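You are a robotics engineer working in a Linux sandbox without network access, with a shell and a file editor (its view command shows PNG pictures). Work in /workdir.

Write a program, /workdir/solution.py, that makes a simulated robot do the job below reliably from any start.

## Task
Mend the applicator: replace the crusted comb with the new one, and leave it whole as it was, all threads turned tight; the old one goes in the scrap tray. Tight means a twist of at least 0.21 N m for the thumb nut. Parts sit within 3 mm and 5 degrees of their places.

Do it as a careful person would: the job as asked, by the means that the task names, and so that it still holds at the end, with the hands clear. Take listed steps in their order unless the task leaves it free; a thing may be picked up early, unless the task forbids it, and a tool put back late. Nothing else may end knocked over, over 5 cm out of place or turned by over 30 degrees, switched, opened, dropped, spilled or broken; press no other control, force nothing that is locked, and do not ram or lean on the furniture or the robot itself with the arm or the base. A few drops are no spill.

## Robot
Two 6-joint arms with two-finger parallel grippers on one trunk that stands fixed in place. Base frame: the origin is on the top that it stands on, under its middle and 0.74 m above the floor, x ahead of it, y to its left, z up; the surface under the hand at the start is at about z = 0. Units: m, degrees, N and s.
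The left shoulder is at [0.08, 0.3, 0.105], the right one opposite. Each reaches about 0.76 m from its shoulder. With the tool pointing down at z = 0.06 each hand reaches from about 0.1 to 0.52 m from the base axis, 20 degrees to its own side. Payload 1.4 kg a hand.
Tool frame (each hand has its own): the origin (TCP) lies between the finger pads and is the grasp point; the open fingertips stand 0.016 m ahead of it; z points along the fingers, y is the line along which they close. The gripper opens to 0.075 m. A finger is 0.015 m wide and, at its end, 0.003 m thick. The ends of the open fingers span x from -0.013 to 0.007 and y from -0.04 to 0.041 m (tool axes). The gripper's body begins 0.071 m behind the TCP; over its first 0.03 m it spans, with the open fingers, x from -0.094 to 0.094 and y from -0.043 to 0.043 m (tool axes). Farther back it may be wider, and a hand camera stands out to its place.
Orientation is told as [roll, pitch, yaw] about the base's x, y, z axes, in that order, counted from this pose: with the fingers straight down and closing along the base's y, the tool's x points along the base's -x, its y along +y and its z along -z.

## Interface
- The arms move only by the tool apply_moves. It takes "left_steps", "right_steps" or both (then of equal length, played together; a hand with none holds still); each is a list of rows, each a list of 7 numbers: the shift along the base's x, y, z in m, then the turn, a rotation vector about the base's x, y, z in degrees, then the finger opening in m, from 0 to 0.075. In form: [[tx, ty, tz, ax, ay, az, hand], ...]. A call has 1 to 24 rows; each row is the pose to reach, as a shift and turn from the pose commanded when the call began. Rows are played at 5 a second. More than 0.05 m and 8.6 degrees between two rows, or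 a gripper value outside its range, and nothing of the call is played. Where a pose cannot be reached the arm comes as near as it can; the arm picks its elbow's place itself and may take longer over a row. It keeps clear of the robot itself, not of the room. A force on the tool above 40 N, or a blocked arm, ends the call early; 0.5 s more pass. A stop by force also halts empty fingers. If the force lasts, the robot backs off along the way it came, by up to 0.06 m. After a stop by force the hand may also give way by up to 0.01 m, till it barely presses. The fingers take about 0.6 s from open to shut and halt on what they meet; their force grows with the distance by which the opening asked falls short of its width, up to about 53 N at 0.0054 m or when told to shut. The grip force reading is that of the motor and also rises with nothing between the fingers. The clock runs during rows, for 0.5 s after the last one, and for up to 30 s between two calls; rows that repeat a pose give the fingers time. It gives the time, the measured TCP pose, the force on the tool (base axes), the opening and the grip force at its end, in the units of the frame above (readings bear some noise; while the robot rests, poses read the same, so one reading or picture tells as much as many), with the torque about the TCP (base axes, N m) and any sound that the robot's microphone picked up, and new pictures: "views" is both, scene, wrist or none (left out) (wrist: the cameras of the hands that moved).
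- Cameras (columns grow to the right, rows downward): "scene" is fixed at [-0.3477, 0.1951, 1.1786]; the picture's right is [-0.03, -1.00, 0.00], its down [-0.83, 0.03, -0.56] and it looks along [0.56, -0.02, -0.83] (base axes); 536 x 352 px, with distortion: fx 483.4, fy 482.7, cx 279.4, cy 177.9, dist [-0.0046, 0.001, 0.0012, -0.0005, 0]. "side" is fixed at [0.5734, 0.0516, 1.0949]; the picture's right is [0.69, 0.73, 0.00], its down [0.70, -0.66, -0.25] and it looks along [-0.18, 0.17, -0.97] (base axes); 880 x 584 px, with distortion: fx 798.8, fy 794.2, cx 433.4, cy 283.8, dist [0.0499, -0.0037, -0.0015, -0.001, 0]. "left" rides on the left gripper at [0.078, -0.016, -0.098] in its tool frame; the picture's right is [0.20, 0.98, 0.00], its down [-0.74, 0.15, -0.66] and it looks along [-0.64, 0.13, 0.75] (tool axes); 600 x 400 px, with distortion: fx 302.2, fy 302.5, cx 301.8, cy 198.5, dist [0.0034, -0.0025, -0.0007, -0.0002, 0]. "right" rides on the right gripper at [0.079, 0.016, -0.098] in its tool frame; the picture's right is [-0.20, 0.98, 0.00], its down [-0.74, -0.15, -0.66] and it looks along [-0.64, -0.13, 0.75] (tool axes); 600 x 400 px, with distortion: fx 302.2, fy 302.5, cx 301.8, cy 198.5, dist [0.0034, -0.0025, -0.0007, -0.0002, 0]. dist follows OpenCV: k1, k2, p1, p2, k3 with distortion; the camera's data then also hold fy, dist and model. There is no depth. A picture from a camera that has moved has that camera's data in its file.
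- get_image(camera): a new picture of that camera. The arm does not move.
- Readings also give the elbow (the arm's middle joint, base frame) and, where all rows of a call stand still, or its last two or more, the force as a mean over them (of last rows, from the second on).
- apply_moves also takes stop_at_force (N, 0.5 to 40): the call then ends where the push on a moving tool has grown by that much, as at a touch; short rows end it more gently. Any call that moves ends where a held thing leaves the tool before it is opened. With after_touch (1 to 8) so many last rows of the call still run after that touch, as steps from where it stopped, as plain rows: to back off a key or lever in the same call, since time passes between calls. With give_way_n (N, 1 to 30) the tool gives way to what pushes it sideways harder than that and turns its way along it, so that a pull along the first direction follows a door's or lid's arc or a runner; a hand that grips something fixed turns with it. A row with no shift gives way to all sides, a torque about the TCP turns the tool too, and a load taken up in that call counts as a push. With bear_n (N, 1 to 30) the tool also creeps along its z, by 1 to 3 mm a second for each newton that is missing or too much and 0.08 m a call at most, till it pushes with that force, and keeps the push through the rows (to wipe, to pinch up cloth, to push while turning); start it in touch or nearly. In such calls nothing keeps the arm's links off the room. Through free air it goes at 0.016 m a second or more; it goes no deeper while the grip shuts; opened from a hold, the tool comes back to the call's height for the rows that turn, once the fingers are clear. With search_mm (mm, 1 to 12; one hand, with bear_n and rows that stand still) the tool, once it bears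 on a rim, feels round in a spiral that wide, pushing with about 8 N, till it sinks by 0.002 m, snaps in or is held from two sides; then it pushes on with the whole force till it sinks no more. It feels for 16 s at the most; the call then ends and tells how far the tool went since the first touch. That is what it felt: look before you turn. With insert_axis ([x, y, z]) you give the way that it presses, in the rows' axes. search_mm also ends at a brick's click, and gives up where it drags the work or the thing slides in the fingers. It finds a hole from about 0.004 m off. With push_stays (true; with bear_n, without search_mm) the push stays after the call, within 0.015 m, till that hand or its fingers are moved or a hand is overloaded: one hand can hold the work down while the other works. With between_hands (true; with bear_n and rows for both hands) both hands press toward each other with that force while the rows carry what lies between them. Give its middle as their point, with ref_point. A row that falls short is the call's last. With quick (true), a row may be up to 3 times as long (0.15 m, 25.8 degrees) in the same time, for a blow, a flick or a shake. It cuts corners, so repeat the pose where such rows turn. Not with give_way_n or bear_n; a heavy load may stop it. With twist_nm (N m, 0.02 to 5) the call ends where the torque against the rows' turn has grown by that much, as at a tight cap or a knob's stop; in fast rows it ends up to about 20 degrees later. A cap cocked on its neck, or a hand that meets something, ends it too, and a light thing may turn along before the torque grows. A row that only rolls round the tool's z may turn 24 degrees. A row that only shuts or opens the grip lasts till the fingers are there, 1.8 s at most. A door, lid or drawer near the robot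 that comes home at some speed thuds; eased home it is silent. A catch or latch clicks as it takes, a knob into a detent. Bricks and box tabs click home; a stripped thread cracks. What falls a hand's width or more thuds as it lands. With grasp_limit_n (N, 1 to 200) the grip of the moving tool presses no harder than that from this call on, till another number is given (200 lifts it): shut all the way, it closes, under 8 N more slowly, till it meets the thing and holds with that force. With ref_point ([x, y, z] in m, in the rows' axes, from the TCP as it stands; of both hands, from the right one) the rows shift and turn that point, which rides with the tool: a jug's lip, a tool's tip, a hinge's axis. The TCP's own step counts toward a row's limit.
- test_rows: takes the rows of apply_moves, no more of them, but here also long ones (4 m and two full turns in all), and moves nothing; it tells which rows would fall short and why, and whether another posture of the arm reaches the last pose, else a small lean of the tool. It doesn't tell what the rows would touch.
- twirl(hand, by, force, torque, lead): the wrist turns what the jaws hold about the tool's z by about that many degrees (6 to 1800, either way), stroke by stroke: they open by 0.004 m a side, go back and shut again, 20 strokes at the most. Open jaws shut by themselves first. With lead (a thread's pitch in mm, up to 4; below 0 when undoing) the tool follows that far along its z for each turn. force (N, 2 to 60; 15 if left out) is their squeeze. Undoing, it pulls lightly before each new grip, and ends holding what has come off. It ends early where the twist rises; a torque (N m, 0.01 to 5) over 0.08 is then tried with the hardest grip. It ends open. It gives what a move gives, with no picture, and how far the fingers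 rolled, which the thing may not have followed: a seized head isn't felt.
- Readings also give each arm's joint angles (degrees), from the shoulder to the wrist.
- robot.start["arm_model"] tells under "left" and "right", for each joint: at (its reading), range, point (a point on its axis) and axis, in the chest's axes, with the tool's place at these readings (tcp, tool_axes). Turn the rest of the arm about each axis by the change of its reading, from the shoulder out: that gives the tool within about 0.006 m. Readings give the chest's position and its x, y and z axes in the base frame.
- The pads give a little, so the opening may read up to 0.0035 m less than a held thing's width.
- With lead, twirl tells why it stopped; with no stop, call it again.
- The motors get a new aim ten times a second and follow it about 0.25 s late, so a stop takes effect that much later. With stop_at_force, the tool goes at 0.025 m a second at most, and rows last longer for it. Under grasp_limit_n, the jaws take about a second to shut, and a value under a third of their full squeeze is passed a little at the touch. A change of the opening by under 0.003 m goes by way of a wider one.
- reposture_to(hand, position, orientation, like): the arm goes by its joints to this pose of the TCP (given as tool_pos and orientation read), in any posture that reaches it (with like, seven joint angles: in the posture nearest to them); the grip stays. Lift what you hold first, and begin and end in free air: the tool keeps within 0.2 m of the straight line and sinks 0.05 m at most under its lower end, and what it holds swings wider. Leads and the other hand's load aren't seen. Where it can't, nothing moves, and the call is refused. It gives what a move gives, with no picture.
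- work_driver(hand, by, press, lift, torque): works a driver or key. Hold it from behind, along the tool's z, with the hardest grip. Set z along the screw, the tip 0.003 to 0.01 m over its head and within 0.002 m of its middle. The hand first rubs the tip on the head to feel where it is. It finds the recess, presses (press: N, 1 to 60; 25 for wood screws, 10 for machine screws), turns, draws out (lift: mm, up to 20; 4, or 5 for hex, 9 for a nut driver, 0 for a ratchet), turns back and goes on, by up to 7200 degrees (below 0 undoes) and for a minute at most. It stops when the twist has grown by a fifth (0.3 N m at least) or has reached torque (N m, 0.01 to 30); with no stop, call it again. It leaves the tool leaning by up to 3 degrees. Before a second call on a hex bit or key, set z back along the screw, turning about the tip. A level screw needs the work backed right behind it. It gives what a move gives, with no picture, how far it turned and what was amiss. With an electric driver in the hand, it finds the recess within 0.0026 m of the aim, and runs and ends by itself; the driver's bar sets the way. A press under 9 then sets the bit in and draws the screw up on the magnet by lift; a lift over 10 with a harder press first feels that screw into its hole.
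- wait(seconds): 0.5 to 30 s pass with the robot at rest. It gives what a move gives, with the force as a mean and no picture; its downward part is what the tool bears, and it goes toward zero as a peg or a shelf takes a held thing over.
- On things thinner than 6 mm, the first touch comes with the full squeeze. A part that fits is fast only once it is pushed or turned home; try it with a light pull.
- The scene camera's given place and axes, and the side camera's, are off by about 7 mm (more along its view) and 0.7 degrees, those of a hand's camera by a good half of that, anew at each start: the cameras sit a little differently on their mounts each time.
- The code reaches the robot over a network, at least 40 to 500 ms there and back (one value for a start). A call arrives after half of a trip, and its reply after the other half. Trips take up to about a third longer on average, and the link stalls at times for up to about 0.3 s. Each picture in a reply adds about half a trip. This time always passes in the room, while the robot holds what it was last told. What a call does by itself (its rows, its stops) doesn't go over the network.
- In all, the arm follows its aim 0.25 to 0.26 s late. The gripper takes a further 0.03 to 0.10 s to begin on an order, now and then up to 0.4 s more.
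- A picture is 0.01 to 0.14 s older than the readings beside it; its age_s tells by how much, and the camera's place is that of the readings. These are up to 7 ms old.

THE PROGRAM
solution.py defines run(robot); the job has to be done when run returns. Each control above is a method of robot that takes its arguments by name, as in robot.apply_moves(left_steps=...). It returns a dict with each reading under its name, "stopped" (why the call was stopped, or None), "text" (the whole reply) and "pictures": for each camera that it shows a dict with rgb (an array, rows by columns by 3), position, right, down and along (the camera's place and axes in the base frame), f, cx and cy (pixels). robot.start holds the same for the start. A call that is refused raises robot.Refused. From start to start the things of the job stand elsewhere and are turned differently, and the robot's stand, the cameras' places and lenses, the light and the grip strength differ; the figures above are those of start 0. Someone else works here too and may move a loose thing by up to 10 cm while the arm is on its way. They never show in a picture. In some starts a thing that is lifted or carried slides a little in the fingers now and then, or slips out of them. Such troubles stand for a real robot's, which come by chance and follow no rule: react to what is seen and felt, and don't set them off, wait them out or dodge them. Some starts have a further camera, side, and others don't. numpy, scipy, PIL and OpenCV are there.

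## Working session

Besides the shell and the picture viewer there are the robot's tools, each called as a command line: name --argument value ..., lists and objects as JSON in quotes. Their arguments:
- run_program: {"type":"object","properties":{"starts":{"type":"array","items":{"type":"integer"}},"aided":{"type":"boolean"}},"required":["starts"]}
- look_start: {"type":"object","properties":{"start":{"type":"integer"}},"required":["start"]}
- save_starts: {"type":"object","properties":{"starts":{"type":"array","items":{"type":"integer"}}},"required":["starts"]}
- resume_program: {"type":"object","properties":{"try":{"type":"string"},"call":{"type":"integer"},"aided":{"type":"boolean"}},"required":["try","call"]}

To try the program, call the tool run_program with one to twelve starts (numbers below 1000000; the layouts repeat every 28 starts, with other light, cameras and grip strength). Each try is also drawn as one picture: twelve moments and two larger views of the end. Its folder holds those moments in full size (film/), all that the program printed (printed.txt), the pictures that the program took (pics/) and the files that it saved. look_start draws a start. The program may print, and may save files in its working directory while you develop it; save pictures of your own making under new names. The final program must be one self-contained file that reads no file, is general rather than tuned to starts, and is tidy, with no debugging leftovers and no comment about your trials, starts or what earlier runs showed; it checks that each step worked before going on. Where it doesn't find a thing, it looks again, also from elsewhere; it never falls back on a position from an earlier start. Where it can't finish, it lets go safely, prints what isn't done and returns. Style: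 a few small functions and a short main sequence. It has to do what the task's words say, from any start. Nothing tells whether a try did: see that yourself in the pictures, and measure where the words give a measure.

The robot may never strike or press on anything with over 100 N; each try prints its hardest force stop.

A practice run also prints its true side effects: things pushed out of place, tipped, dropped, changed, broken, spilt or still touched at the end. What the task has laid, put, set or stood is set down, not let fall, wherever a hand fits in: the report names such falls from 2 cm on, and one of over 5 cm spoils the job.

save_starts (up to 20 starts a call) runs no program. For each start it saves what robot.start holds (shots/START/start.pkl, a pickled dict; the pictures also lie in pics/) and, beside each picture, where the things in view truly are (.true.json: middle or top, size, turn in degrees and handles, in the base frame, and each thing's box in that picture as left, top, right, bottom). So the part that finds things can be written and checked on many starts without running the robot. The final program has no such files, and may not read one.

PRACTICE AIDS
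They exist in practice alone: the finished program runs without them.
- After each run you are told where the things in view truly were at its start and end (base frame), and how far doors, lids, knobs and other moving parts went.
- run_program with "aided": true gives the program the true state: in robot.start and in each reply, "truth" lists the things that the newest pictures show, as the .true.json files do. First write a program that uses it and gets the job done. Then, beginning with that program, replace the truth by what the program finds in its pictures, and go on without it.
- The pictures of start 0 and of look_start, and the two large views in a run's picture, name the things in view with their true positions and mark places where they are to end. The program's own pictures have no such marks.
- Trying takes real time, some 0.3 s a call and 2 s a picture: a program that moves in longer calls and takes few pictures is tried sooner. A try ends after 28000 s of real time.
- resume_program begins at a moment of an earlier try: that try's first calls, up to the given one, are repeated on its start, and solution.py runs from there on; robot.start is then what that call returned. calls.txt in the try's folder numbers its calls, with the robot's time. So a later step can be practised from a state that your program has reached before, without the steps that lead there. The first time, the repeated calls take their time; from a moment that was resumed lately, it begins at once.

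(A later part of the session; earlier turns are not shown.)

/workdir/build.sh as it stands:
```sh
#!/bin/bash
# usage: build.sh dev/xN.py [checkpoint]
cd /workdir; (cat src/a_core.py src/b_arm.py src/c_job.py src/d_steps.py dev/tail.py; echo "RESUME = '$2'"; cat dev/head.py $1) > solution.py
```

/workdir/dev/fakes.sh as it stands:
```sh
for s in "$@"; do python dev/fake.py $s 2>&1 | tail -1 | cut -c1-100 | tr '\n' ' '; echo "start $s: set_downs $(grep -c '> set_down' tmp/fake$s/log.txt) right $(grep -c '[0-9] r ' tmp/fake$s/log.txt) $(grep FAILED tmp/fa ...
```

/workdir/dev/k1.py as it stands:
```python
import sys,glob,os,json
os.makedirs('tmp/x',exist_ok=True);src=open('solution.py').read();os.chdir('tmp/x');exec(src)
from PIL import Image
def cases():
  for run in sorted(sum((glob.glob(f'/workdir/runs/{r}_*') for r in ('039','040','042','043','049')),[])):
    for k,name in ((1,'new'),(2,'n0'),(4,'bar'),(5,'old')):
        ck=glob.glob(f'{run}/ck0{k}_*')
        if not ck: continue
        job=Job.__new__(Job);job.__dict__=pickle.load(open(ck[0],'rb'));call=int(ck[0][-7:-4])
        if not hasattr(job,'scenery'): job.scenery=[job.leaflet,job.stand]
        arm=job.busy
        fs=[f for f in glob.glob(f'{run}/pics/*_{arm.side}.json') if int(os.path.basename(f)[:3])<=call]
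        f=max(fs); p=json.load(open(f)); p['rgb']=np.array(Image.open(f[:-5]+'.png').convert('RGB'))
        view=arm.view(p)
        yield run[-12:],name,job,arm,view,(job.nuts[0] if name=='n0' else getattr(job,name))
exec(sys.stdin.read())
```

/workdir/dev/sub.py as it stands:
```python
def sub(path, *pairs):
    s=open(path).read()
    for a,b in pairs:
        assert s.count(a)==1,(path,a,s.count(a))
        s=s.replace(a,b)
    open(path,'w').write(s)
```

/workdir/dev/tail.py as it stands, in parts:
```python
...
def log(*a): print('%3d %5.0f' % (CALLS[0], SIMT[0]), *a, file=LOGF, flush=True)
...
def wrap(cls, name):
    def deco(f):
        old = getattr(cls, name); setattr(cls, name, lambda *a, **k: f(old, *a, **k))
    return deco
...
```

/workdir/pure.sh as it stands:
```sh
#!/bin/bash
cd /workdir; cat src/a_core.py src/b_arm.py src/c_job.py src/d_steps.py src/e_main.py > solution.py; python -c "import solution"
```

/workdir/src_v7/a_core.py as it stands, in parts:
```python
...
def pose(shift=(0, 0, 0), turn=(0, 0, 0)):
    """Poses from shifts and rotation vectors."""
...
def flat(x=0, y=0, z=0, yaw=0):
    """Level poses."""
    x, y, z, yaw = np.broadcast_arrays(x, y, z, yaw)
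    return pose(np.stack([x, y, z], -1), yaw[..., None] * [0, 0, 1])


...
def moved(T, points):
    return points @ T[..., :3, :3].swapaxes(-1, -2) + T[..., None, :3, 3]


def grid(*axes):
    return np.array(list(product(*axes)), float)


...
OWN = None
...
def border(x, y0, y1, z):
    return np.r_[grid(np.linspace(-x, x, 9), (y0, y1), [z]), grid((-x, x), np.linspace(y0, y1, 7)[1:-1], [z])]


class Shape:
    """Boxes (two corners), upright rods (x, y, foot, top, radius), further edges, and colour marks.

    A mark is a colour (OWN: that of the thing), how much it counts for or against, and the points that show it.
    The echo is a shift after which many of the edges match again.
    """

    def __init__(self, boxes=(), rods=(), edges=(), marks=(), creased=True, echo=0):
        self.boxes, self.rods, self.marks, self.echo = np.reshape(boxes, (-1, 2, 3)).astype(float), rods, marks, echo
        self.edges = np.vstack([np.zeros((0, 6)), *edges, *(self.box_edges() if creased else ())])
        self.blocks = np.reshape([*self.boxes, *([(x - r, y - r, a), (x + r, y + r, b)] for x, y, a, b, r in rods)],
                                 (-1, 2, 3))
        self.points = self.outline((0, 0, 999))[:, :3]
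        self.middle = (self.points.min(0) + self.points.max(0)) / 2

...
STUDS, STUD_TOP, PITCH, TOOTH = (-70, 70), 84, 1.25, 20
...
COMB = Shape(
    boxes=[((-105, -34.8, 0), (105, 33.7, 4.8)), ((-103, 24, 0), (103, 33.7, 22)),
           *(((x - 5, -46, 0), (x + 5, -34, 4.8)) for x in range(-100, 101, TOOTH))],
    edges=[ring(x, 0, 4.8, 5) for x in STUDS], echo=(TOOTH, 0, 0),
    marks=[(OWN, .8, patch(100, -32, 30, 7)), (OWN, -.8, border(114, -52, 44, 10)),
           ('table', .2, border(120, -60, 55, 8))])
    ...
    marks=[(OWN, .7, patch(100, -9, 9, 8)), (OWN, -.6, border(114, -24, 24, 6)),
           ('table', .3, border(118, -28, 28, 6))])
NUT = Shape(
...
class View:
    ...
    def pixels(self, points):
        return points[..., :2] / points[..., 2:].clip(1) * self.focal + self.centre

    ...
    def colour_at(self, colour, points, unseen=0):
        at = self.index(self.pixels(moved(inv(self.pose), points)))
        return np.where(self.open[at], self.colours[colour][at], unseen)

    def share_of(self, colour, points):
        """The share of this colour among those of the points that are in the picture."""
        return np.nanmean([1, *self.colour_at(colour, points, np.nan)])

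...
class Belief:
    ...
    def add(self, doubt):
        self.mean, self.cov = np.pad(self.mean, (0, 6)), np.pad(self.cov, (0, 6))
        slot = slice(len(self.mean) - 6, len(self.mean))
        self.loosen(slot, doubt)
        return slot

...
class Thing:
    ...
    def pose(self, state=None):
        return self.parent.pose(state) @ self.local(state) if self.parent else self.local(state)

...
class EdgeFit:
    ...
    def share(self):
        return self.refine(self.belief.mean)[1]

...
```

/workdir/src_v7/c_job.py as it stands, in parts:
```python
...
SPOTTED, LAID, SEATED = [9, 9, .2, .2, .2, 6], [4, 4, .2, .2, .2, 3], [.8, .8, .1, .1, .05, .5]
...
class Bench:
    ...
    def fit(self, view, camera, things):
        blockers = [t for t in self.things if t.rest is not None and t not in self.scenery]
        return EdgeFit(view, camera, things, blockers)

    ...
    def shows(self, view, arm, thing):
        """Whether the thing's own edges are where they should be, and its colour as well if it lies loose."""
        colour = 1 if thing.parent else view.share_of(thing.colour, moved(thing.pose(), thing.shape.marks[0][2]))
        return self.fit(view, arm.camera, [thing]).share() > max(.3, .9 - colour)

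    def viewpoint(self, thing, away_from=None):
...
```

```bash
cd /workdir; python - <<'E'
exec(open('dev/sub.py').read())
sub('dev/k1.py',("'039','040'","'040'"),
("""        fs=[f for f in glob.glob(f'{run}/pics/*_{arm.side}.json') if int(os.path.basename(f)[:3])<=call]
        f=max(fs); p""","""        n=sum('get_image' in l for l in open(f'{run}/calls.txt').readlines()[:call])
        f=[f for f in sorted(glob.glob(f'{run}/pics/*.json')) if '/000_' not in f][n-1]
        if arm.side not in f: continue
        p"""))
E
python dev/k1.py <<'E' 2>&1 | tail -170
import warnings; warnings.simplefilter('ignore')
S=np.array([0,-80,-60,-40,-20,20,40,60,80])
rows=[]
for run,name,job,arm,view,t in cases():
    if name=='n0': continue
    P=t.pose()@flat(S)
    ends=lambda x: grid(x,np.linspace(*np.percentile(t.shape.marks[0][2][:,1],[0,100])*.8,5),[t.shape.boxes[0,1,2]])
    inside=view.colour_at('table',moved(P,ends([-97,-88,88,97]))).sum(-1)
    outside=view.colour_at(t.colour,moved(P,ends([-122,-113,113,122]))).sum(-1)
    rows.append((name,run[-3:],np.round(inside).astype(int),np.round(outside).astype(int)))
for r in sorted(rows,key=lambda r:r[:2]):
    if r[0]!='old' or r[2][0]+r[3][0]>0: print(r[0],r[1],r[2][0],r[3][0],*(r[2]+r[3])[1:],end=' | ')
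E
```

```text
bar 143 0 0 20 15 10 10 12 8 10 10 | bar 144 0 0 20 20 10 10 11 9 10 10 | bar 145 0 0 20 20 10 10 12 9 10 10 | bar 146 0 0 10 10 9 13 10 10 18 20 | bar 147 0 0 10 10 10 10 9 10 20 21 | bar 148 0 0 20 15 10 10 11 10 10 10 | bar 149 0 0 20 16 10 10 12 10 10 10 | bar 152 0 0 6 11 10 10 11 9 10 10 | bar 153 0 0 20 18 10 10 11 9 10 10 | bar 154 0 0 20 18 10 10 12 7 10 10 | bar 155 0 0 22 20 10 11 10 10 10 10 | bar 156 0 0 10 10 10 10 14 20 19 14 | bar 157 0 0 20 15 10 10 12 10 10 10 | bar 158 0 0 13 22 10 10 11 10 10 10 | bar 159 0 0 20 15 10 10 11 8 10 10 | bar 160 0 0 21 15 10 10 12 9 10 10 | bar 161 0 0 10 10 10 10 10 10 19 20 | bar 162 0 0 10 10 10 11 10 10 19 20 | bar 163 0 0 20 15 10 10 11 10 10 10 | bar 164 0 0 15 17 10 10 13 7 10 10 | bar 165 3 0 9 11 10 9 10 13 16 20 | bar 166 0 0 10 10 9 9 10 10 13 20 | bar 167 0 0 20 15 10 10 12 9 10 10 | bar 168 0 0 20 15 10 10 11 7 10 10 | bar 169 0 0 20 20 10 10 11 10 10 10 | bar 170 0 0 20 16 10 10 12 8 10 10 | bar 171 0 0 20 10 10 10 11 9 10 10 | bar 172 0 0 20 16 10 10 11 9 10 10 | bar 173 0 0 20 20 10 10 10 10 10 10 | bar 174 0 0 10 10 10 11 10 10 15 20 | bar 193 0 0 10 10 9 10 10 10 20 20 | bar 194 0 0 10 10 9 12 10 10 15 20 | bar 195 0 0 10 10 9 12 10 10 20 20 | bar 196 0 0 20 20 10 10 10 10 10 10 | bar 198 0 0 20 15 10 10 13 9 10 10 | bar 199 0 0 20 15 10 10 13 8 10 10 | bar 201 0 0 10 10 10 11 10 10 15 20 | bar 217 0 0 10 10 9 11 10 10 15 20 | bar 218 0 0 20 15 10 10 11 10 10 10 | bar 220 0 0 10 10 9 10 10 10 15 20 | new 143 0 1 15 13 15 19 18 18 19 12 | new 144 0 0 19 17 17 20 20 19 19 15 | new 145 0 0 9 0 0 0 0 3 6 8 | new 146 0 0 18 20 19 19 16 16 19 20 | new 147 0 0 14 18 17 17 17 14 14 16 | new 148 0 1 16 15 16 19 18 19 20 20 | new 149 0 0 20 19 19 18 17 17 19 20 | new 152 0 2 18 18 14 13 16 6 6 4 | new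 153 0 2 18 18 14 9 6 5 4 5 | new 154 0 1 18 18 15 13 15 6 6 6 | new 155 0 0 18 18 17 19 20 19 20 20 | new 156 0 0 17 20 20 20 18 19 18 10 | new 157 0 0 10 15 19 20 20 19 20 15 | new 158 0 0 7 7 5 3 0 2 7 12 | new 159 0 1 12 6 6 3 4 4 6 9 | new 160 0 1 20 20 19 17 18 19 20 17 | new 161 0 2 7 5 4 5 4 5 14 17 | new 162 0 1 19 20 20 13 18 19 20 20 | new 163 0 1 8 16 18 18 12 17 12 12 | new 164 0 0 9 9 7 8 4 4 2 2 | new 165 0 0 10 10 8 4 4 14 16 16 | new 166 0 0 10 2 0 0 2 3 5 6 | new 167 0 0 8 16 16 18 20 19 18 15 | new 168 0 0 16 13 15 19 13 14 20 20 | new 169 0 0 17 16 15 18 15 19 20 19 | new 170 0 1 18 16 15 11 6 6 7 10 | new 171 0 1 20 20 19 19 18 19 20 19 | new 172 0 0 18 19 18 20 21 19 19 19 | new 173 0 0 10 2 0 1 2 4 7 8 | new 174 0 0 14 16 16 19 18 13 16 17 | new 193 0 0 10 6 6 6 11 14 14 14 | new 194 0 0 7 2 1 0 4 5 7 8 | new 195 0 0 8 18 17 18 20 20 18 15 | new 196 0 0 18 18 18 20 20 9 9 3 | new 198 0 2 18 17 16 16 8 5 6 7 | new 199 0 1 16 13 17 19 17 19 20 15 | new 201 0 0 12 5 2 0 3 5 7 8 | new 217 0 0 11 2 2 0 2 4 6 8 | new 218 0 0 20 20 20 18 16 19 20 20 | new 220 0 0 9 7 5 5 4 2 0 3 | old 143 0 1 15 20 8 9 8 7 8 18 | old 144 0 1 18 17 12 9 8 12 8 18 | old 145 0 1 13 18 9 14 10 8 13 16 | old 146 0 2 11 17 9 14 10 12 13 16 | old 147 0 1 15 15 9 10 10 9 13 17 | old 149 0 1 18 14 11 10 10 7 18 13 | old 152 0 1 18 13 9 10 10 8 14 17 | old 155 0 2 15 19 7 9 8 7 8 18 | old 157 0 1 19 20 13 10 8 11 8 18 | old 161 0 1 7 15 14 10 10 8 9 16 | old 162 0 1 19 16 9 10 10 12 12 17 | old 165 0 3 12 8 7 5 9 10 19 19 | old 166 0 1 17 16 8 10 10 9 14 16 | old 167 0 2 16 18 9 10 9 7 11 16 | old 168 0 4 14 20 19 8 8 7 8 8 | old 169 0 1 18 18 12 8 8 6 8 13 | old 171 0 1 12 18 8 13 9 9 13 19 | old 172 0 1 16 17 13 9 8 7 8 14 | old 173 0 1 17 18 9 10 10 8 8 17 | old 193 0 1 17 18 8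 15 10 11 13 17 | old 194 0 1 14 12 13 10 10 9 13 16 | old 195 0 1 15 19 9 10 10 10 15 19 | old 196 0 2 17 19 19 10 8 8 13 13 | old 201 0 1 10 18 9 10 10 8 13 17 | old 217 0 1 16 18 9 11 10 8 9 17 | old 218 0 1 18 16 9 10 10 12 13 17 | 
```

```bash
cd /workdir; python dev/k1.py <<'E' 2>&1 | tail -170
import warnings; warnings.simplefilter('ignore')
S=np.array([0,-80,-60,-40,-20,20,40,60,80])
rows={}
for run,name,job,arm,view,t in cases():
    if name=='n0': continue
    P=t.pose()@flat(S)
    ends=lambda c,x: view.colour_at(c, moved(P, grid((-x, x), (-6, 0, 6), [6]))).sum(-1)
    rows.setdefault(name+str(t.doubt is LAID),[]).append(ends('table',93)+ends(t.colour,119))
for k,v in rows.items():
    v=np.array(v); print(k,len(v),'true',np.sort(v[:,0]).round(1)[-5:],'caught',(v[:,1:]>2.2).mean(0).round(2))
print(np.array(rows['newTrue']).round(1))
E
```

```text
newFalse 22 true [0. 0. 0. 0. 0.] caught [1.  1.  1.  1.  1.  1.  1.  0.9]
barTrue 40 true [0.  0.  0.  0.1 0.6] caught [1.  1.  1.  1.  1.  0.8 1.  1. ]
oldTrue 40 true [0.  0.  0.  0.  1.4] caught [1.  0.9 1.  1.  1.  1.  1.  1. ]
newTrue 18 true [0. 0. 0. 0. 0.] caught [0.8 0.6 0.3 0.3 0.3 0.3 0.3 0.4]
[[0.  2.3 0.  0.  0.  0.  0.  1.  2. ]
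 [0.  6.  6.  6.  7.  6.  2.  2.  1. ]
 [0.  6.  6.  6.  3.8 2.  2.  1.  1. ]
 [0.  6.  6.  6.  7.  5.4 3.  3.  2. ]
 [0.  2.  1.  0.  0.  0.  0.  0.  3. ]
 [0.  4.8 3.  2.  2.  1.  1.  0.  2. ]
 [0.  0.  0.  1.  2.  2.  2.  6.  6. ]
 [0.  3.  3.  2.  1.  0.  0.  0.  0. ]
 [0.  3.  3.  3.  0.  3.  5.  5.  5. ]
 [0.  3.  0.  0.  0.  0.  0.  1.  3. ]
 [0.  6.  6.  6.  6.  0.1 3.  3.  3. ]
 [0.  3.  0.  0.  0.  0.  0.  2.  3. ]
 [0.  3.  3.  2.  1.8 5.  4.  4.  3. ]
 [0.  2.  0.  0.  0.  0.  0.  1.  2. ]
 [0.  6.  6.  6.  6.1 3.6 3.  2.  2. ]
 [0.  3.  0.  0.  0.  0.  0.  1.  2. ]
 [0.  3.  0.  0.  0.  0.  0.  0.  2. ]
 [0.  3.  3.  2.  1.  0.  0.  0.  0. ]]
```

```bash
cd /workdir; python dev/k1.py <<'E' 2>&1 | tail -170
import warnings; warnings.simplefilter('ignore')
S=np.array([0,-80,-60,-40,-20,20,40,60,80])
rows={}
for run,name,job,arm,view,t in cases():
    if name=='n0': continue
    P=t.pose()@flat(S)
    w=27 if t.shape is COMB else 6
    ends=lambda c,x: view.colour_at(c, moved(P, grid(np.r_[x,-np.array(x)], np.linspace(-w,w,7), [6]))).sum(-1)
    rows.setdefault(name+str(t.doubt is LAID),[]).append(ends('table',(83,95))+ends(t.colour,(121,133)))
    if name=='new' and t.doubt is LAID and len(rows['newTrue'])<9:
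        im=np.uint8(np.dstack([view.colours['table'],view.open*.3,view.colours['orange']])*255)
        for p in view.pixels(moved(inv(view.pose)@t.pose(),grid((-133,-121,-95,-83,83,95,121,133),np.linspace(-w,w,7),[6]))): cv2.circle(im,tuple(map(int,p)),2,(255,255,255),-1)
        cv2.imwrite(f'/workdir/tmp/e{len(rows["newTrue"])}.png',im)
for k,v in rows.items():
    v=np.array(v); print(k,len(v),'true',np.sort(v[:,0]).round(1)[-5:],'caught',(v[:,1:]>3.5).mean(0).round(2))
print(np.array(rows['newTrue']).round(0))
cv2.imwrite('/workdir/tmp/m.png',cv2.resize(np.vstack([np.hstack([cv2.imread(f'/workdir/tmp/e{i+j}.png') for i in (1,2,3,4)]) for j in (0,4)]),None,fx=.6,fy=.6))
E
```

```text
newFalse 22 true [0. 0. 0. 0. 0.] caught [1. 1. 1. 1. 1. 1. 1. 1.]
barTrue 40 true [0.  0.  0.  0.2 3.7] caught [1. 1. 1. 1. 1. 1. 1. 1.]
oldTrue 40 true [1.  1.3 1.5 1.9 2.4] caught [1. 1. 1. 1. 1. 1. 1. 1.]
newTrue 18 true [1. 1. 1. 2. 2.] caught [1.  0.7 0.7 0.4 0.4 0.8 0.9 0.9]
[[ 1.  6.  2.  1.  0.  2.  3.  7.  9.]
 [ 2. 26. 23. 22. 11. 12. 12.  8.  7.]
 [ 2. 25. 22. 20.  4.  5.  8.  7.  7.]
 [ 0. 26. 24. 24. 12.  9. 11.  7.  8.]
 [ 1. 10.  7.  5.  3.  0.  1.  4. 15.]
 [ 0. 14.  8.  8.  3.  4.  6.  7. 11.]
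 [ 1.  8.  6.  6.  5.  3.  7. 14. 24.]
 [ 0. 14. 10.  9.  5.  2.  5.  2.  2.]
 [ 0. 14. 13. 11.  1.  4. 17. 21. 22.]
 [ 1. 10.  1.  1.  0.  3.  5.  7. 10.]
 [ 0. 25. 21. 22.  9.  0.  9. 10. 13.]
 [ 1. 12.  2.  1.  0.  3.  6.  9. 10.]
 [ 0. 12. 10.  9.  0.  8. 20. 19. 20.]
 [ 1.  9.  2.  1.  0.  3.  5.  7. 10.]
 [ 0. 25. 22. 23. 10.  5. 10.  8.  8.]
 [ 1. 13.  2.  1.  0.  3.  5.  7. 10.]
 [ 1. 11.  3.  1.  0.  2.  3.  7.  9.]
 [ 0. 13. 11. 10.  4.  2.  3.  1.  0.]]
```

View /workdir/tmp/m.png

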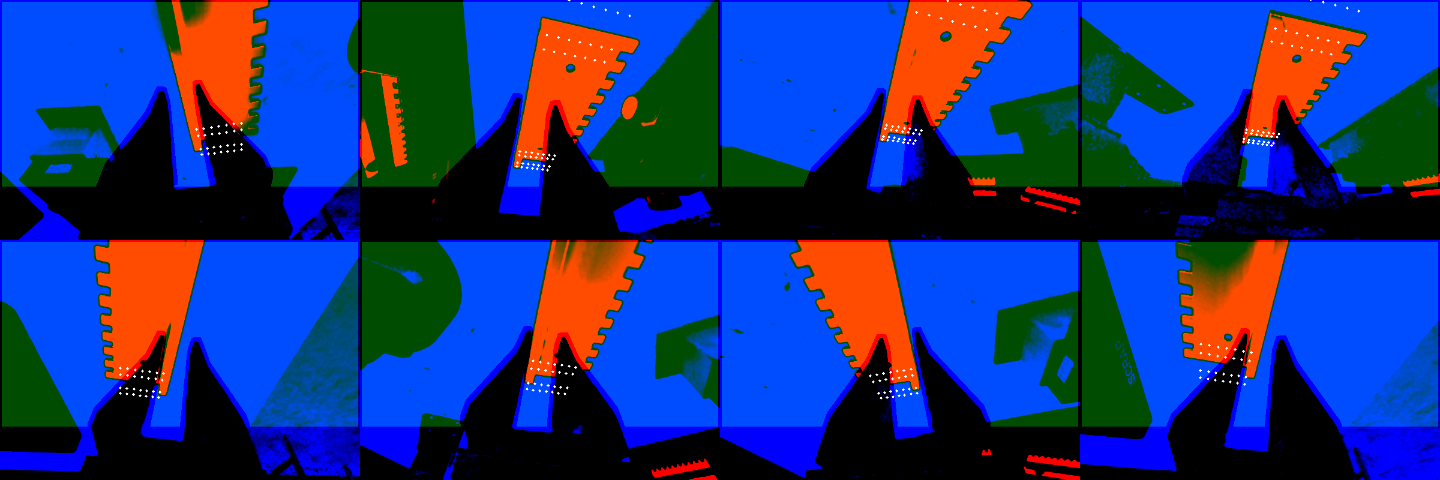

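```bash
cd /workdir; python dev/k1.py <<'E' 2>&1 | tail -170
import warnings; warnings.simplefilter('ignore')
S=np.array([0,-80,-60,-40,-20,20,40,60,80])
rows={}
for run,name,job,arm,view,t in cases():
    if name=='n0': continue
    P=t.pose()@flat(S)
    y,z=(29,22) if t.shape is COMB else (0,12)
    ends=lambda c,x: view.colour_at(c, moved(P, grid(np.r_[x,-np.array(x)], [y], [z]))).sum(-1)
    rows.setdefault(name+str(t.doubt is LAID),[]).append(ends('table',(80,87,94))+ends(t.colour,(119,126,133)))
for k,v in rows.items():
    v=np.array(v); print(k,len(v),'true',np.sort(v[:,0]).round(1)[-5:],'caught',(v[:,1:]>1.5).mean(0).round(2))
E
```

```text
newFalse 22 true [0. 0. 0. 0. 0.] caught [0.9 0.9 0.9 0.9 0.9 1.  0.9 0.9]
barTrue 40 true [0.  0.  0.  0.  0.8] caught [1.  1.  1.  0.8 0.7 1.  0.9 1. ]
oldTrue 40 true [0.4 0.4 0.6 1.  1. ] caught [1.  0.9 0.9 0.5 0.3 0.9 0.9 1. ]
newTrue 18 true [0. 0. 0. 0. 1.] caught [1.  1.  1.  0.5 0.3 0.9 0.9 0.9]
```

```bash
cd /workdir; python - <<'E'
exec(open('dev/sub.py').read())
sub('src/a_core.py',
('''class Shape:
''','''def ends(y, z):
    """What must not show along the top of a long part: the table short of its ends, or its own colour beyond them."""
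    return [(colour, grid(np.add.outer((-x, x), (-7, 0, 7)).flat, [y], [z])) for colour, x in (('table', 87), (OWN, 126))]


class Shape:
'''),
('''    The echo is a shift after which many of the edges match again.
''','''    The echo is a shift after which many of the edges match again; the telltales give such a shift away.
'''),
('''marks=(), creased=True, echo=0):
        self.boxes, self.rods, self.marks, self.echo = np.reshape(boxes, (-1, 2, 3)).astype(float), rods, marks, echo
''','''marks=(), creased=True, echo=0, telltales=()):
        self.boxes, self.rods = np.reshape(boxes, (-1, 2, 3)).astype(float), rods
        self.marks, self.echo, self.telltales = marks, echo, telltales
'''),
('''echo=(TOOTH, 0, 0),
''','''echo=(TOOTH, 0, 0), telltales=end_marks(29, 22),
'''),
('''           ('table', .3, border(118, -28, 28, 6))])''','''           ('table', .3, border(118, -28, 28, 6))], telltales=end_marks(0, 12))'''),
('def ends(y, z):','def end_marks(y, z):'),
('''    return [(colour, grid(np.add.outer((-x, x), (-7, 0, 7)).flat, [y], [z])) for colour, x in (('table', 87), (OWN, 126))]''',
'''    return [('table', grid((-94, -87, -80, 80, 87, 94), [y], [z])),
            (OWN, grid((-133, -126, -119, 119, 126, 133), [y], [z]))]'''))
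sub('src/c_job.py',
('''        """Whether the thing's own edges are where they should be, and its colour as well if it lies loose."""
        colour = 1 if thing.parent else view.share_of(thing.colour, moved(thing.pose(), thing.shape.marks[0][2]))
        return self.fit(view, arm.camera, [thing]).share() > max(.3, .9 - colour)
''','''        """Whether the thing's own edges are where they should be; if it lies loose, its colour and its ends too."""
        edges, place = self.fit(view, arm.camera, [thing]).share(), thing.pose()
        if thing.parent:
            return edges > .3
        own = view.share_of(thing.colour, moved(place, thing.shape.marks[0][2]))
        amiss = sum(view.colour_at(colour or thing.colour, moved(place, points)).sum()
                    for colour, points in thing.shape.telltales)
        return edges > max(.3, .9 - own) and amiss < 1.5 + 2 * self.mishaps
'''))
E
grep -n "SHARE" -B6 -A6 dev/tail.py; cat dev/x11.py; awk 'length>120' src/*.py
```

```text
def steps(job):
    return [(job.take_off, t) for t in (*job.nuts, job.bar)] + [(job.scrap, job.old)] + [(job.put_on, t) for t in (job.new, job.bar, *job.nuts[::-1])]
def run(robot):
    import traceback
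    try:
        job, first = begin(robot)
        for a in job.arms: a.note(robot.start); a.aim = a.read; a.opening = min(a.width, 75)
        step, thing = steps(job)[first - 1]; CALLS[0] = 0
        job.start_afresh(thing, job.belief.state())
        for k, step in enumerate(steps(job), 1):
            if k == first: log('=== STEP', k); job.see_to(*step)
        job.travel(job.busy, job.busy.parked)
    except Exception as e: log(traceback.format_exc()); print('FAIL', repr(e)[:150])
@wrap(Job, 'free_hand')
def _(old, s):
    if s.mishaps > 4 or CALLS[0] > 400: raise RuntimeError('enough')
    return old(s)
```

```bash
cd /workdir; cat dev/tail.py; cat dev/sum.py
```

```text
# ================================================================ development hooks
import pickle, time, os
np.set_printoptions(suppress=True, linewidth=200, precision=1)
LOGF = open('log.txt', 'w'); CALLS = [0]; PICS = [0]; LASTTRUTH = [None]; BENCH = [None]; T0 = time.time(); SIMT = [0]
def log(*a): print('%3d %5.0f' % (CALLS[0], SIMT[0]), *a, file=LOGF, flush=True)
class Spy:
    def __init__(s, robot): s.r = robot; s.start = robot.start; s.Refused = robot.Refused
    def __getstate__(s): return {}
    def apply_moves(s, **k): CALLS[0] += 1; r = s.r.apply_moves(**k); SIMT[0] = r['t']; return r
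    def test_rows(s, **k):
        CALLS[0] += 1; r = s.r.test_rows(**k)
        if 'short' in r['text']: log('   TEST', r['text'][27:150])
        return r
    def wait(s, **k): CALLS[0] += 1; return s.r.wait(**k)
    def get_image(s, **k):
        CALLS[0] += 1; r = s.r.get_image(**k); LASTTRUTH[0] = r.get('truth'); return r
def wrap(cls, name):
    def deco(f):
        old = getattr(cls, name); setattr(cls, name, lambda *a, **k: f(old, *a, **k))
    return deco
@wrap(View, '__init__')
def _(old, s, p): old(s, p); s.picture = p; s.call = CALLS[0]
View.__getstate__ = lambda s: (s.picture, s.pose, s.open)
def _set(s, st): s.__init__(st[0]); s.pose, s.open = st[1:]
View.__setstate__ = _set
@wrap(Arm, 'play')
def _(old, s, aims, *a, **k):
    import sys
    err = None
    try: old(s, aims, *a, **k)
    except Failed as e: err = e
    r = s.reply; h = s.side
    f = sys._getframe(2); names = []
    while f and len(names) < 3:
        if f.f_code.co_name not in ('follow', '_', '<lambda>'): names.append(f.f_code.co_name)
        f = f.f_back
    log(h[0], '<'.join(names), len(aims), 'at', s.pose()[:3, 3], 'err', gap(s.read, aims[-1]), 'F', r[h + '_force'], 'Mz', r[h + '_moment'][2], 'w %.1f' % s.width, r[h + '_finger_force'], 'j', s.q[3:], k or '', r['stopped'] or '',
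        {k: v for k, v in r.items() if not k.startswith(('left_', 'right_', 'left joints', 'right joints', 'chest', 't', 'pictures', 'stopped'))} or '')
    if any(w in r['text'] for w in ('sound', 'heard', 'crack', 'thud', 'microphone')): log('SOUND', [x for x in r['text'].split('\n') if any(w in x for w in ('sound', 'heard', 'crack', 'thud', 'microphone'))])
    if err: raise err
@wrap(EdgeFit, 'best')
def _(old, s):
    t = time.process_time(); before = s.belief.mean.copy(); r = old(s); v = s.view
    state = r[2] if r[2] is not None else before
    th = s.things[0]; arm = s.camera.parent
    if th.doubt is TUMBLED: return r
    d = gap(inv(arm.pose(state)) @ th.pose(state), inv(arm.pose(before)) @ th.pose(before))
    edges = s.visible(state); n = sum(map(len, edges))
    log('   fit', th.name, len(s.things), 'n', n, 'merit %.0f share %.2f' % r[:2], 'change', d, 'local', gap(th.local(state) @ (DOWN if th.parent else pose()), pose()) if th.name != 'fingers' else state[s.camera.slot], 'off', state[arm.offsets], '%.1fs' % (time.process_time() - t))
    if not hasattr(v, 'im'): v.im = cv2.resize(v.picture['rgb'][..., ::-1], None, fx=2, fy=2, interpolation=cv2.INTER_CUBIC)
    if n:
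        for u in s.project(edges, state): cv2.circle(v.im, tuple(np.round(((u + .5) * 2 - .5) * 16).astype(int).tolist()), 14, (0, 255, 255) if r[1] > .42 else (255, 0, 255), -1, cv2.LINE_AA, 4)
    cv2.imwrite('fit%03d.jpg' % v.call, v.im)
    return r
def traced(cls, *names):
    for name in names:
        def f(old, s, *a, name=name, **k):
            log('>', name, *[x.name for x in a if isinstance(x, Thing)]); t = time.process_time()
            try: return old(s, *a, **k)
            except Failed as e: log('!! FAILED', name, e); raise
        if hasattr(cls, name): wrap(cls, name)(f)
traced(Bench, 'find', 'recognise')
traced(Job, 'reach_for', 'take', 'unscrew', 'set_down', 'lower_on_studs', 'screw_down', 'free_hand', 'plan', 'take_off', 'scrap', 'put_on', 'find_again')
def shown(cls, name, f):
    def g(old, s, *a, **k): r = old(s, *a, **k); log('   ' + name.upper(), f(s, r, *a)); return r
    wrap(cls, name)(g)
shown(Job, 'twist', lambda s, r, *a: round(r, 2))
shown(EdgeFit, 'share', lambda s, r: (s.things[0].name, round(r, 2)))
shown(View, 'share_of', lambda s, r, c, p: (c, len(p), round(r, 2)))
shown(Bench, 'spot', lambda s, r, t, v, *a: (t.name, len(v), round(r[0], 2), r[1] is not None and gap(r[1], pose())))
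shown(Job, 'find_again', lambda s, r, t: (t.name, t.middle(), 'tilt', tilt_of(t.pose()).round(), t.doubt[2], [(u['centre'], u['tilt']) for u in LASTTRUTH[0] or () if u['name'][-3:] == t.name[-3:]]))
@wrap(Bench, 'look')
def _(old, s, arm, thing=None):
    try: return old(s, arm, thing)
    finally:
        t = arm.held or thing
        if DATA and hasattr(arm, 'last'):
            p = dict(arm.last.picture); p['rgb'] = cv2.imencode('.png', p['rgb'])[1]
            pickle.dump(dict(picture=p, open=np.packbits(arm.last.open), camera=arm.camera.pose(), tool=arm.pose(), read=arm.read, q=arm.q, width=arm.width, truth=LASTTRUTH[0], held=arm.held and arm.held.name, thing=thing and thing.name,
                things={u.name: (u.pose(), getattr(u.parent, 'name', u.parent and 'arm')) for u in s.things if u.rest is not None}), open('data%03d.pkl' % CALLS[0], 'wb'))
        if False:
            mine = inv(s.body.pose()) @ t.pose(); out = []
            for u in LASTTRUTH[0]:
                if u['name'][-3:] == t.name[-3:] and (u['name'] == t.name or t.shape is NUT):
                    T = inv(s.A) @ flat(*(1000 * np.array(u['centre'])), u['yaw']) @ flat(0, 6 * (t.shape is COMB), -500 * u['size'][2]); out.append((norm((T - mine)[:3, 3]), T, u['tilt']))
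            if out:
                _, T, tilt = min(out, key=lambda o: o[0]); log('   TRUTH', t.name, T[:3, 3], yaw_of(T).round(), tilt, 'mine', mine[:3, 3], yaw_of(mine).round(1))
DATA = False
@wrap(Arm, 'view')
def _(old, s, *a): s.last = old(s, *a); return s.last
def checkpoint(job, k):
    views, job.views = job.views, job.views[:5]
    pickle.dump(job.__dict__, open('ck%02d_call%03d.pkl' % (k, CALLS[0]), 'wb')); job.views = views

import sys,re,glob,collections,numpy as np
for f in sorted(glob.glob(f'runs/{sys.argv[1]}_start*/log.txt'),key=lambda s:int(re.search(r'start(\d+)',s)[1])):
    L=open(f).read().split('\n');out=[];last=None;sh=collections.defaultdict(list);pk=0
    for l in L:
        if '=== STEP' in l: out.append('|%s'%l.split()[-1])
        m=re.match(r' *(\d+) +\d+ !! FAILED (\w+) (.*)',l)
        if m and (m[1],m[3])!=last: last=(m[1],m[3]);out.append(f'{m[1]}:{m[2][:8]}:'+re.sub(r'the | is not|stopped in row.*?: |; the comm.*','',m[3])[:26])
        m=re.search(r'TWIST (.*)',l)
        if m: out.append('tw'+m[1])
        if 'slide<lower_on_studs' in l and 'settle' not in l: out.append('p')
        m=re.search(r"SHARE(?:_OF)? \('(.*?)', .*?([\d.]+)\)*$",l)
        if m: sh[m[1][-4:]].append(float(m[2]))
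    print(f.split('/')[1],' '.join(out)[:int(sys.argv[2]) if sys.argv[2:] else 400].replace('p p','pp'),'\n    shares',' '.join('%s %.2f/%.2f'%(k,min(v),np.median(v)) for k,v in sh.items()))
```

```bash
cd /workdir; cat >> dev/tail.py <<'E'
@wrap(Bench, 'shows')
def _(old, s, view, arm, thing):
    if not thing.parent and thing.shape.telltales:
        log('   AMISS', thing.name, [round(float(view.colour_at(c or thing.colour, moved(thing.pose(), p)).sum()), 1) for c, p in thing.shape.telltales])
    return old(s, view, arm, thing)
E
./build.sh dev/x2.py; bash dev/fakes.sh 0 5
```

```text
16 s 382 MB start 0: set_downs 4 right 0 
20 s 371 MB start 5: set_downs 5 right 12 
```

run_program --starts '[217,230,231,232,233,234,235,236,237,238]'

```text
start 217: the program ran to its end; ended at 802 s after 516 calls; force stops 0; side effects: none; picture: runs/050_start217/film.png
truly, at the start (base frame, m): new comb middle [0.363, -0.249, 0.011], turned 81.0 degrees; clamp bar middle [0.27, 0.15, 0.066], turned -90.0 degrees; thumb nut middle [0.27, 0.22, 0.081], turned -90.0 degrees; thumb nut middle [0.27, 0.08, 0.081], turned -90.0 degrees; crusted comb middle [0.264, 0.15, 0.066], turned -90.0 degrees; comb scrap top [0.255, 0.47, 0.004], turned -90.0 degrees; scrap tray middle [0.255, 0.47, 0.015], turned -90.0 degrees; duct tape middle [0.62, -0.35, 0.024], turned -90.0 degrees; applicator leaflet middle [0.556, 0.101, 0.133], turned -85.0 degrees; work gloves middle [0.609, 0.598, 0.013], turned -98.0 degrees
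truly, at the end (base frame, m): new comb middle [0.265, 0.151, 0.066], turned -90.0 degrees; clamp bar middle [0.271, 0.151, 0.066], turned -90.0 degrees; thumb nut middle [0.27, 0.22, 0.081], turned -43.0 degrees; thumb nut middle [0.27, 0.08, 0.081], turned 20.0 degrees; crusted comb middle [0.261, 0.468, 0.015], turned 90.0 degrees; comb scrap top [0.255, 0.47, 0.004], turned -90.0 degrees; scrap tray middle [0.255, 0.47, 0.015], turned -90.0 degrees

start 230: the program ran to its end; ended at 884 s after 535 calls; force stops 0; side effects: none; picture: runs/050_start230/film.png
truly, at the start (base frame, m): new comb middle [0.186, -0.055, 0.011], turned 131.0 degrees; clamp bar middle [0.32, 0.2, 0.066], turned -90.0 degrees; thumb nut middle [0.32, 0.27, 0.081], turned -90.0 degrees; thumb nut middle [0.32, 0.13, 0.081], turned -90.0 degrees; crusted comb middle [0.314, 0.2, 0.066], turned -90.0 degrees; comb scrap top [0.305, 0.52, 0.004], turned -90.0 degrees; applicator leaflet middle [0.602, 0.14, 0.133], turned -108.0 degrees; scrap tray middle [0.305, 0.52, 0.015], turned -90.0 degrees; duct tape middle [0.67, -0.3, 0.024], turned -90.0 degrees
truly, at the end (base frame, m): new comb middle [0.315, 0.199, 0.066], turned -90.0 degrees; clamp bar middle [0.321, 0.199, 0.066], turned -90.0 degrees; thumb nut middle [0.32, 0.27, 0.081], turned 78.0 degrees; thumb nut middle [0.32, 0.13, 0.081], turned -77.0 degrees; crusted comb middle [0.311, 0.526, 0.015], turned 91.0 degrees; comb scrap top [0.305, 0.52, 0.004], turned -90.0 degrees; scrap tray middle [0.305, 0.52, 0.015], turned -90.0 degrees; duct tape middle [0.67, -0.3, 0.024], turned -90.0 degrees

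start 231: the program ran to its end; ended at 846 s after 495 calls; force stops 0; side effects: none; picture: runs/050_start231/film.png
truly, at the start (base frame, m): new comb middle [0.227, -0.117, 0.011], turned 150.0 degrees; clamp bar middle [0.32, 0.2, 0.066], turned -90.0 degrees; thumb nut middle [0.32, 0.27, 0.081], turned -90.0 degrees; thumb nut middle [0.32, 0.13, 0.081], turned -90.0 degrees; crusted comb middle [0.314, 0.2, 0.066], turned -90.0 degrees; comb scrap top [0.305, 0.52, 0.004], turned -90.0 degrees; scrap tray middle [0.305, 0.52, 0.015], turned -90.0 degrees; applicator leaflet middle [0.61, 0.104, 0.133], turned -83.0 degrees; duct tape middle [0.67, -0.3, 0.024], turned -90.0 degrees
truly, at the end (base frame, m): new comb middle [0.315, 0.2, 0.066], turned -90.0 degrees; clamp bar middle [0.321, 0.199, 0.066], turned -90.0 degrees; thumb nut middle [0.32, 0.27, 0.081], turned -79.0 degrees; thumb nut middle [0.32, 0.13, 0.081], turned -52.0 degrees; crusted comb middle [0.302, 0.522, 0.015], turned 90.0 degrees; comb scrap top [0.305, 0.52, 0.004], turned -90.0 degrees; scrap tray middle [0.305, 0.52, 0.015], turned -90.0 degrees; duct tape middle [0.67, -0.3, 0.024], turned -90.0 degrees; applicator leaflet middle [0.61, 0.104, 0.133], turned -83.0 degrees

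start 232: the program ran to its end; ended at 825 s after 464 calls; force stops 0; side effects: none; picture: runs/050_start232/film.png
truly, at the start (base frame, m): new comb middle [0.231, 0.019, 0.011], turned -22.0 degrees; clamp bar middle [0.27, 0.25, 0.066], turned -90.0 degrees; thumb nut middle [0.27, 0.32, 0.081], turned -90.0 degrees; thumb nut middle [0.27, 0.18, 0.081], turned -90.0 degrees; crusted comb middle [0.264, 0.25, 0.066], turned -90.0 degrees; comb scrap top [0.255, 0.57, 0.004], turned -90.0 degrees; applicator leaflet middle [0.564, 0.244, 0.133], turned -95.0 degrees; duct tape middle [0.62, -0.25, 0.024], turned -90.0 degrees; scrap tray middle [0.255, 0.57, 0.015], turned -90.0 degrees
truly, at the end (base frame, m): new comb middle [0.265, 0.251, 0.066], turned -90.0 degrees; clamp bar middle [0.271, 0.251, 0.066], turned -90.0 degrees; thumb nut middle [0.27, 0.32, 0.081], turned 177.0 degrees; thumb nut middle [0.27, 0.18, 0.081], turned 61.0 degrees; crusted comb middle [0.257, 0.575, 0.015], turned -89.0 degrees; duct tape middle [0.62, -0.25, 0.024], turned -90.0 degrees; scrap tray middle [0.255, 0.57, 0.015], turned -90.0 degrees; applicator leaflet middle [0.564, 0.244, 0.133], turned -95.0 degrees

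start 233: the program ran to its end; ended at 755 s after 465 calls; force stops 0; side effects: none; picture: runs/050_start233/film.png
truly, at the start (base frame, m): new comb middle [0.208, -0.03, 0.011], turned 23.0 degrees; clamp bar middle [0.27, 0.25, 0.066], turned -90.0 degrees; thumb nut middle [0.27, 0.32, 0.081], turned -90.0 degrees; thumb nut middle [0.27, 0.18, 0.081], turned -90.0 degrees; crusted comb middle [0.264, 0.25, 0.066], turned -90.0 degrees; comb scrap top [0.255, 0.57, 0.004], turned -90.0 degrees; applicator leaflet middle [0.544, 0.246, 0.133], turned -99.0 degrees; duct tape middle [0.62, -0.25, 0.024], turned -90.0 degrees; scrap tray middle [0.255, 0.57, 0.015], turned -90.0 degrees
truly, at the end (base frame, m): new comb middle [0.264, 0.25, 0.066], turned -90.0 degrees; clamp bar middle [0.271, 0.251, 0.066], turned -90.0 degrees; thumb nut middle [0.27, 0.32, 0.081], turned -83.0 degrees; thumb nut middle [0.27, 0.18, 0.081], turned -31.0 degrees; crusted comb middle [0.264, 0.572, 0.015], turned -90.0 degrees; comb scrap top [0.255, 0.57, 0.004], turned -90.0 degrees; duct tape middle [0.62, -0.25, 0.024], turned -90.0 degrees; scrap tray middle [0.255, 0.57, 0.015], turned -90.0 degrees; applicator leaflet middle [0.544, 0.246, 0.133], turned -99.0 degrees

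start 234: the program ran to its end; ended at 774 s after 492 calls; force stops 0; side effects: none; picture: runs/050_start234/film.png
truly, at the start (base frame, m): new comb middle [0.172, 0.17, 0.011], turned 70.0 degrees; clamp bar middle [0.368, 0.127, 0.066], turned -135.0 degrees; thumb nut middle [0.417, 0.177, 0.081], turned -135.0 degrees; thumb nut middle [0.318, 0.078, 0.081], turned -135.0 degrees; crusted comb middle [0.363, 0.132, 0.066], turned -135.0 degrees; comb scrap top [0.583, 0.364, 0.004], turned -135.0 degrees; duct tape middle [0.262, -0.474, 0.024], turned -135.0 degrees; scrap tray middle [0.583, 0.364, 0.015], turned -135.0 degrees; applicator leaflet middle [0.527, -0.132, 0.133], turned -135.0 degrees
truly, at the end (base frame, m): new comb middle [0.363, 0.13, 0.066], turned -135.0 degrees; clamp bar middle [0.367, 0.127, 0.066], turned -135.0 degrees; thumb nut middle [0.417, 0.177, 0.081], turned 18.0 degrees; thumb nut middle [0.318, 0.078, 0.081], turned -56.0 degrees; crusted comb middle [0.584, 0.361, 0.015], turned 44.0 degrees; comb scrap top [0.583, 0.364, 0.004], turned -135.0 degrees; duct tape middle [0.262, -0.474, 0.024], turned -135.0 degrees; applicator leaflet middle [0.527, -0.132, 0.133], turned -135.0 degrees; scrap tray middle [0.583, 0.364, 0.015], turned -135.0 degrees

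start 235: the program ran to its end; ended at 827 s after 578 calls; force stops 0; side effects: none; picture: runs/050_start235/film.png
truly, at the start (base frame, m): new comb middle [0.211, -0.128, 0.011], turned 156.0 degrees; clamp bar middle [0.27, 0.15, 0.066], turned -90.0 degrees; thumb nut middle [0.27, 0.22, 0.081], turned -90.0 degrees; thumb nut middle [0.27, 0.08, 0.081], turned -90.0 degrees; crusted comb middle [0.264, 0.15, 0.066], turned -90.0 degrees; comb scrap top [0.255, 0.47, 0.004], turned -90.0 degrees; applicator leaflet middle [0.568, 0.163, 0.133], turned -89.0 degrees; duct tape middle [0.62, -0.35, 0.024], turned -90.0 degrees; scrap tray middle [0.255, 0.47, 0.015], turned -90.0 degrees; work gloves middle [0.609, 0.598, 0.013], turned -98.0 degrees
truly, at the end (base frame, m): new comb middle [0.265, 0.151, 0.066], turned -90.0 degrees; clamp bar middle [0.271, 0.151, 0.066], turned -90.0 degrees; thumb nut middle [0.27, 0.22, 0.081], turned -18.0 degrees; thumb nut middle [0.27, 0.08, 0.081], turned -64.0 degrees; crusted comb middle [0.26, 0.47, 0.015], turned 90.0 degrees; comb scrap top [0.255, 0.47, 0.004], turned -90.0 degrees; scrap tray middle [0.255, 0.47, 0.015], turned -90.0 degrees; duct tape middle [0.62, -0.35, 0.024], turned -90.0 degrees

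start 236: the program ran to its end; ended at 779 s after 538 calls; force stops 0; side effects: none; picture: runs/050_start236/film.png
truly, at the start (base frame, m): new comb middle [0.245, -0.115, 0.011], turned 157.0 degrees; clamp bar middle [0.27, 0.15, 0.066], turned -90.0 degrees; thumb nut middle [0.27, 0.22, 0.081], turned -90.0 degrees; thumb nut middle [0.27, 0.08, 0.081], turned -90.0 degrees; crusted comb middle [0.264, 0.15, 0.066], turned -90.0 degrees; comb scrap top [0.255, 0.47, 0.004], turned -90.0 degrees; applicator leaflet middle [0.579, 0.171, 0.133], turned -91.0 degrees; scrap tray middle [0.255, 0.47, 0.015], turned -90.0 degrees; duct tape middle [0.62, -0.35, 0.024], turned -90.0 degrees; work gloves middle [0.609, 0.598, 0.013], turned -98.0 degrees
truly, at the end (base frame, m): new comb middle [0.265, 0.15, 0.066], turned -90.0 degrees; clamp bar middle [0.271, 0.15, 0.066], turned -90.0 degrees; thumb nut middle [0.27, 0.22, 0.081], turned -163.0 degrees; thumb nut middle [0.27, 0.08, 0.081], turned -31.0 degrees; crusted comb middle [0.258, 0.47, 0.015], turned 90.0 degrees; comb scrap top [0.255, 0.47, 0.004], turned -90.0 degrees; scrap tray middle [0.255, 0.47, 0.015], turned -90.0 degrees; duct tape middle [0.62, -0.35, 0.024], turned -90.0 degrees

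start 237: the program ran to its end; ended at 764 s after 497 calls; force stops 0; side effects: none; picture: runs/050_start237/film.png
truly, at the start (base frame, m): new comb middle [0.21, -0.151, 0.011], turned 110.0 degrees; clamp bar middle [0.32, 0.2, 0.066], turned -90.0 degrees; thumb nut middle [0.32, 0.27, 0.081], turned -90.0 degrees; thumb nut middle [0.32, 0.13, 0.081], turned -90.0 degrees; crusted comb middle [0.314, 0.2, 0.066], turned -90.0 degrees; comb scrap top [0.305, 0.52, 0.004], turned -90.0 degrees; applicator leaflet middle [0.578, 0.103, 0.133], turned -107.0 degrees; scrap tray middle [0.305, 0.52, 0.015], turned -90.0 degrees; duct tape middle [0.67, -0.3, 0.024], turned -90.0 degrees
truly, at the end (base frame, m): new comb middle [0.315, 0.199, 0.066], turned -90.0 degrees; clamp bar middle [0.32, 0.199, 0.066], turned -90.0 degrees; thumb nut middle [0.32, 0.27, 0.081], turned -78.0 degrees; thumb nut middle [0.32, 0.13, 0.081], turned -91.0 degrees; crusted comb middle [0.308, 0.522, 0.015], turned 90.0 degrees; comb scrap top [0.305, 0.52, 0.004], turned -90.0 degrees; scrap tray middle [0.305, 0.52, 0.015], turned -90.0 degrees; duct tape middle [0.67, -0.3, 0.024], turned -90.0 degrees; applicator leaflet middle [0.578, 0.103, 0.133], turned -107.0 degrees

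start 238: the program ran to its end; ended at 775 s after 487 calls; force stops 0; side effects: none; picture: runs/050_start238/film.png
truly, at the start (base frame, m): new comb middle [0.103, -0.112, 0.011], turned 61.0 degrees; clamp bar middle [0.332, 0.092, 0.066], turned -135.0 degrees; thumb nut middle [0.382, 0.141, 0.081], turned -135.0 degrees; thumb nut middle [0.283, 0.042, 0.081], turned -135.0 degrees; crusted comb middle [0.328, 0.096, 0.066], turned -135.0 degrees; comb scrap top [0.548, 0.329, 0.004], turned -135.0 degrees; scrap tray middle [0.548, 0.329, 0.015], turned -135.0 degrees; applicator leaflet middle [0.544, -0.083, 0.133], turned -141.0 degrees; duct tape middle [0.226, -0.509, 0.024], turned -135.0 degrees
truly, at the end (base frame, m): new comb middle [0.328, 0.097, 0.066], turned -135.0 degrees; clamp bar middle [0.332, 0.092, 0.066], turned -135.0 degrees; thumb nut middle [0.382, 0.141, 0.081], turned -118.0 degrees; thumb nut middle [0.283, 0.042, 0.081], turned -142.0 degrees; crusted comb middle [0.553, 0.329, 0.015], turned 45.0 degrees; comb scrap top [0.548, 0.329, 0.004], turned -135.0 degrees; duct tape middle [0.226, -0.509, 0.024], turned -135.0 degrees; scrap tray middle [0.548, 0.329, 0.015], turned -135.0 degrees
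```

```bash
cd /workdir; python dev/sum.py 050 600 | grep -v shares; grep -h AMISS runs/050_*/log.txt | wc -l; grep AMISS runs/050_*/log.txt | grep -v "\[0.0, 0.0\]" | cut -c6-120
```

```text
050_start217 |1 |2 136:set_down:held thing left tool |3 |4 |5 pp p |6 pp p |7 pp p tw0.43 |8 pp pp p tw0.43 
050_start230 |1 |2 |3 |4 |5 pp p |6 pp p |7 pp p 338:screw_do:arm fell short tw0.44 |8 385:reach_fo:first nut where it was pp p tw0.42 
050_start231 |1 |2 |3 |4 |5 pp p |6 pp p |7 pp p tw0.42 |8 pp p tw0.47 
050_start232 |1 |2 |3 |4 |5 pp p |6 pp p |7 pp p tw0.47 |8 pp p tw0.51 
050_start233 |1 |2 |3 |4 |5 pp p |6 pp p |7 pp p tw0.54 |8 pp p tw0.43 
050_start234 |1 |2 |3 |4 |5 pp p |6 pp p |7 pp p tw0.43 |8 pp p tw0.45 
050_start235 18:reach_fo:new comb where it was |1 |2 |3 |4 |5 pp p |6 pp p |7 pp p tw0.43 |8 pp p tw0.45 
050_start236 |1 |2 |3 |4 |5 193:reach_fo:new comb where it was pp p |6 pp p |7 pp p tw0.47 |8 pp pp p tw0.49 
050_start237 |1 |2 |3 |4 |5 pp p |6 pp p |7 pp p tw0.47 |8 pp p tw0.42 
050_start238 |1 |2 |3 |4 |5 pp p |6 pp p |7 pp p tw0.5 |8 pp p tw0.5 
125
050_start235/log.txt: 18    31    AMISS new comb [3.0, 0.0]
050_start236/log.txt:193   312    AMISS new comb [3.0, 0.0]
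050_start237/log.txt: 18    29    AMISS new comb [1.0, 0.0]
```

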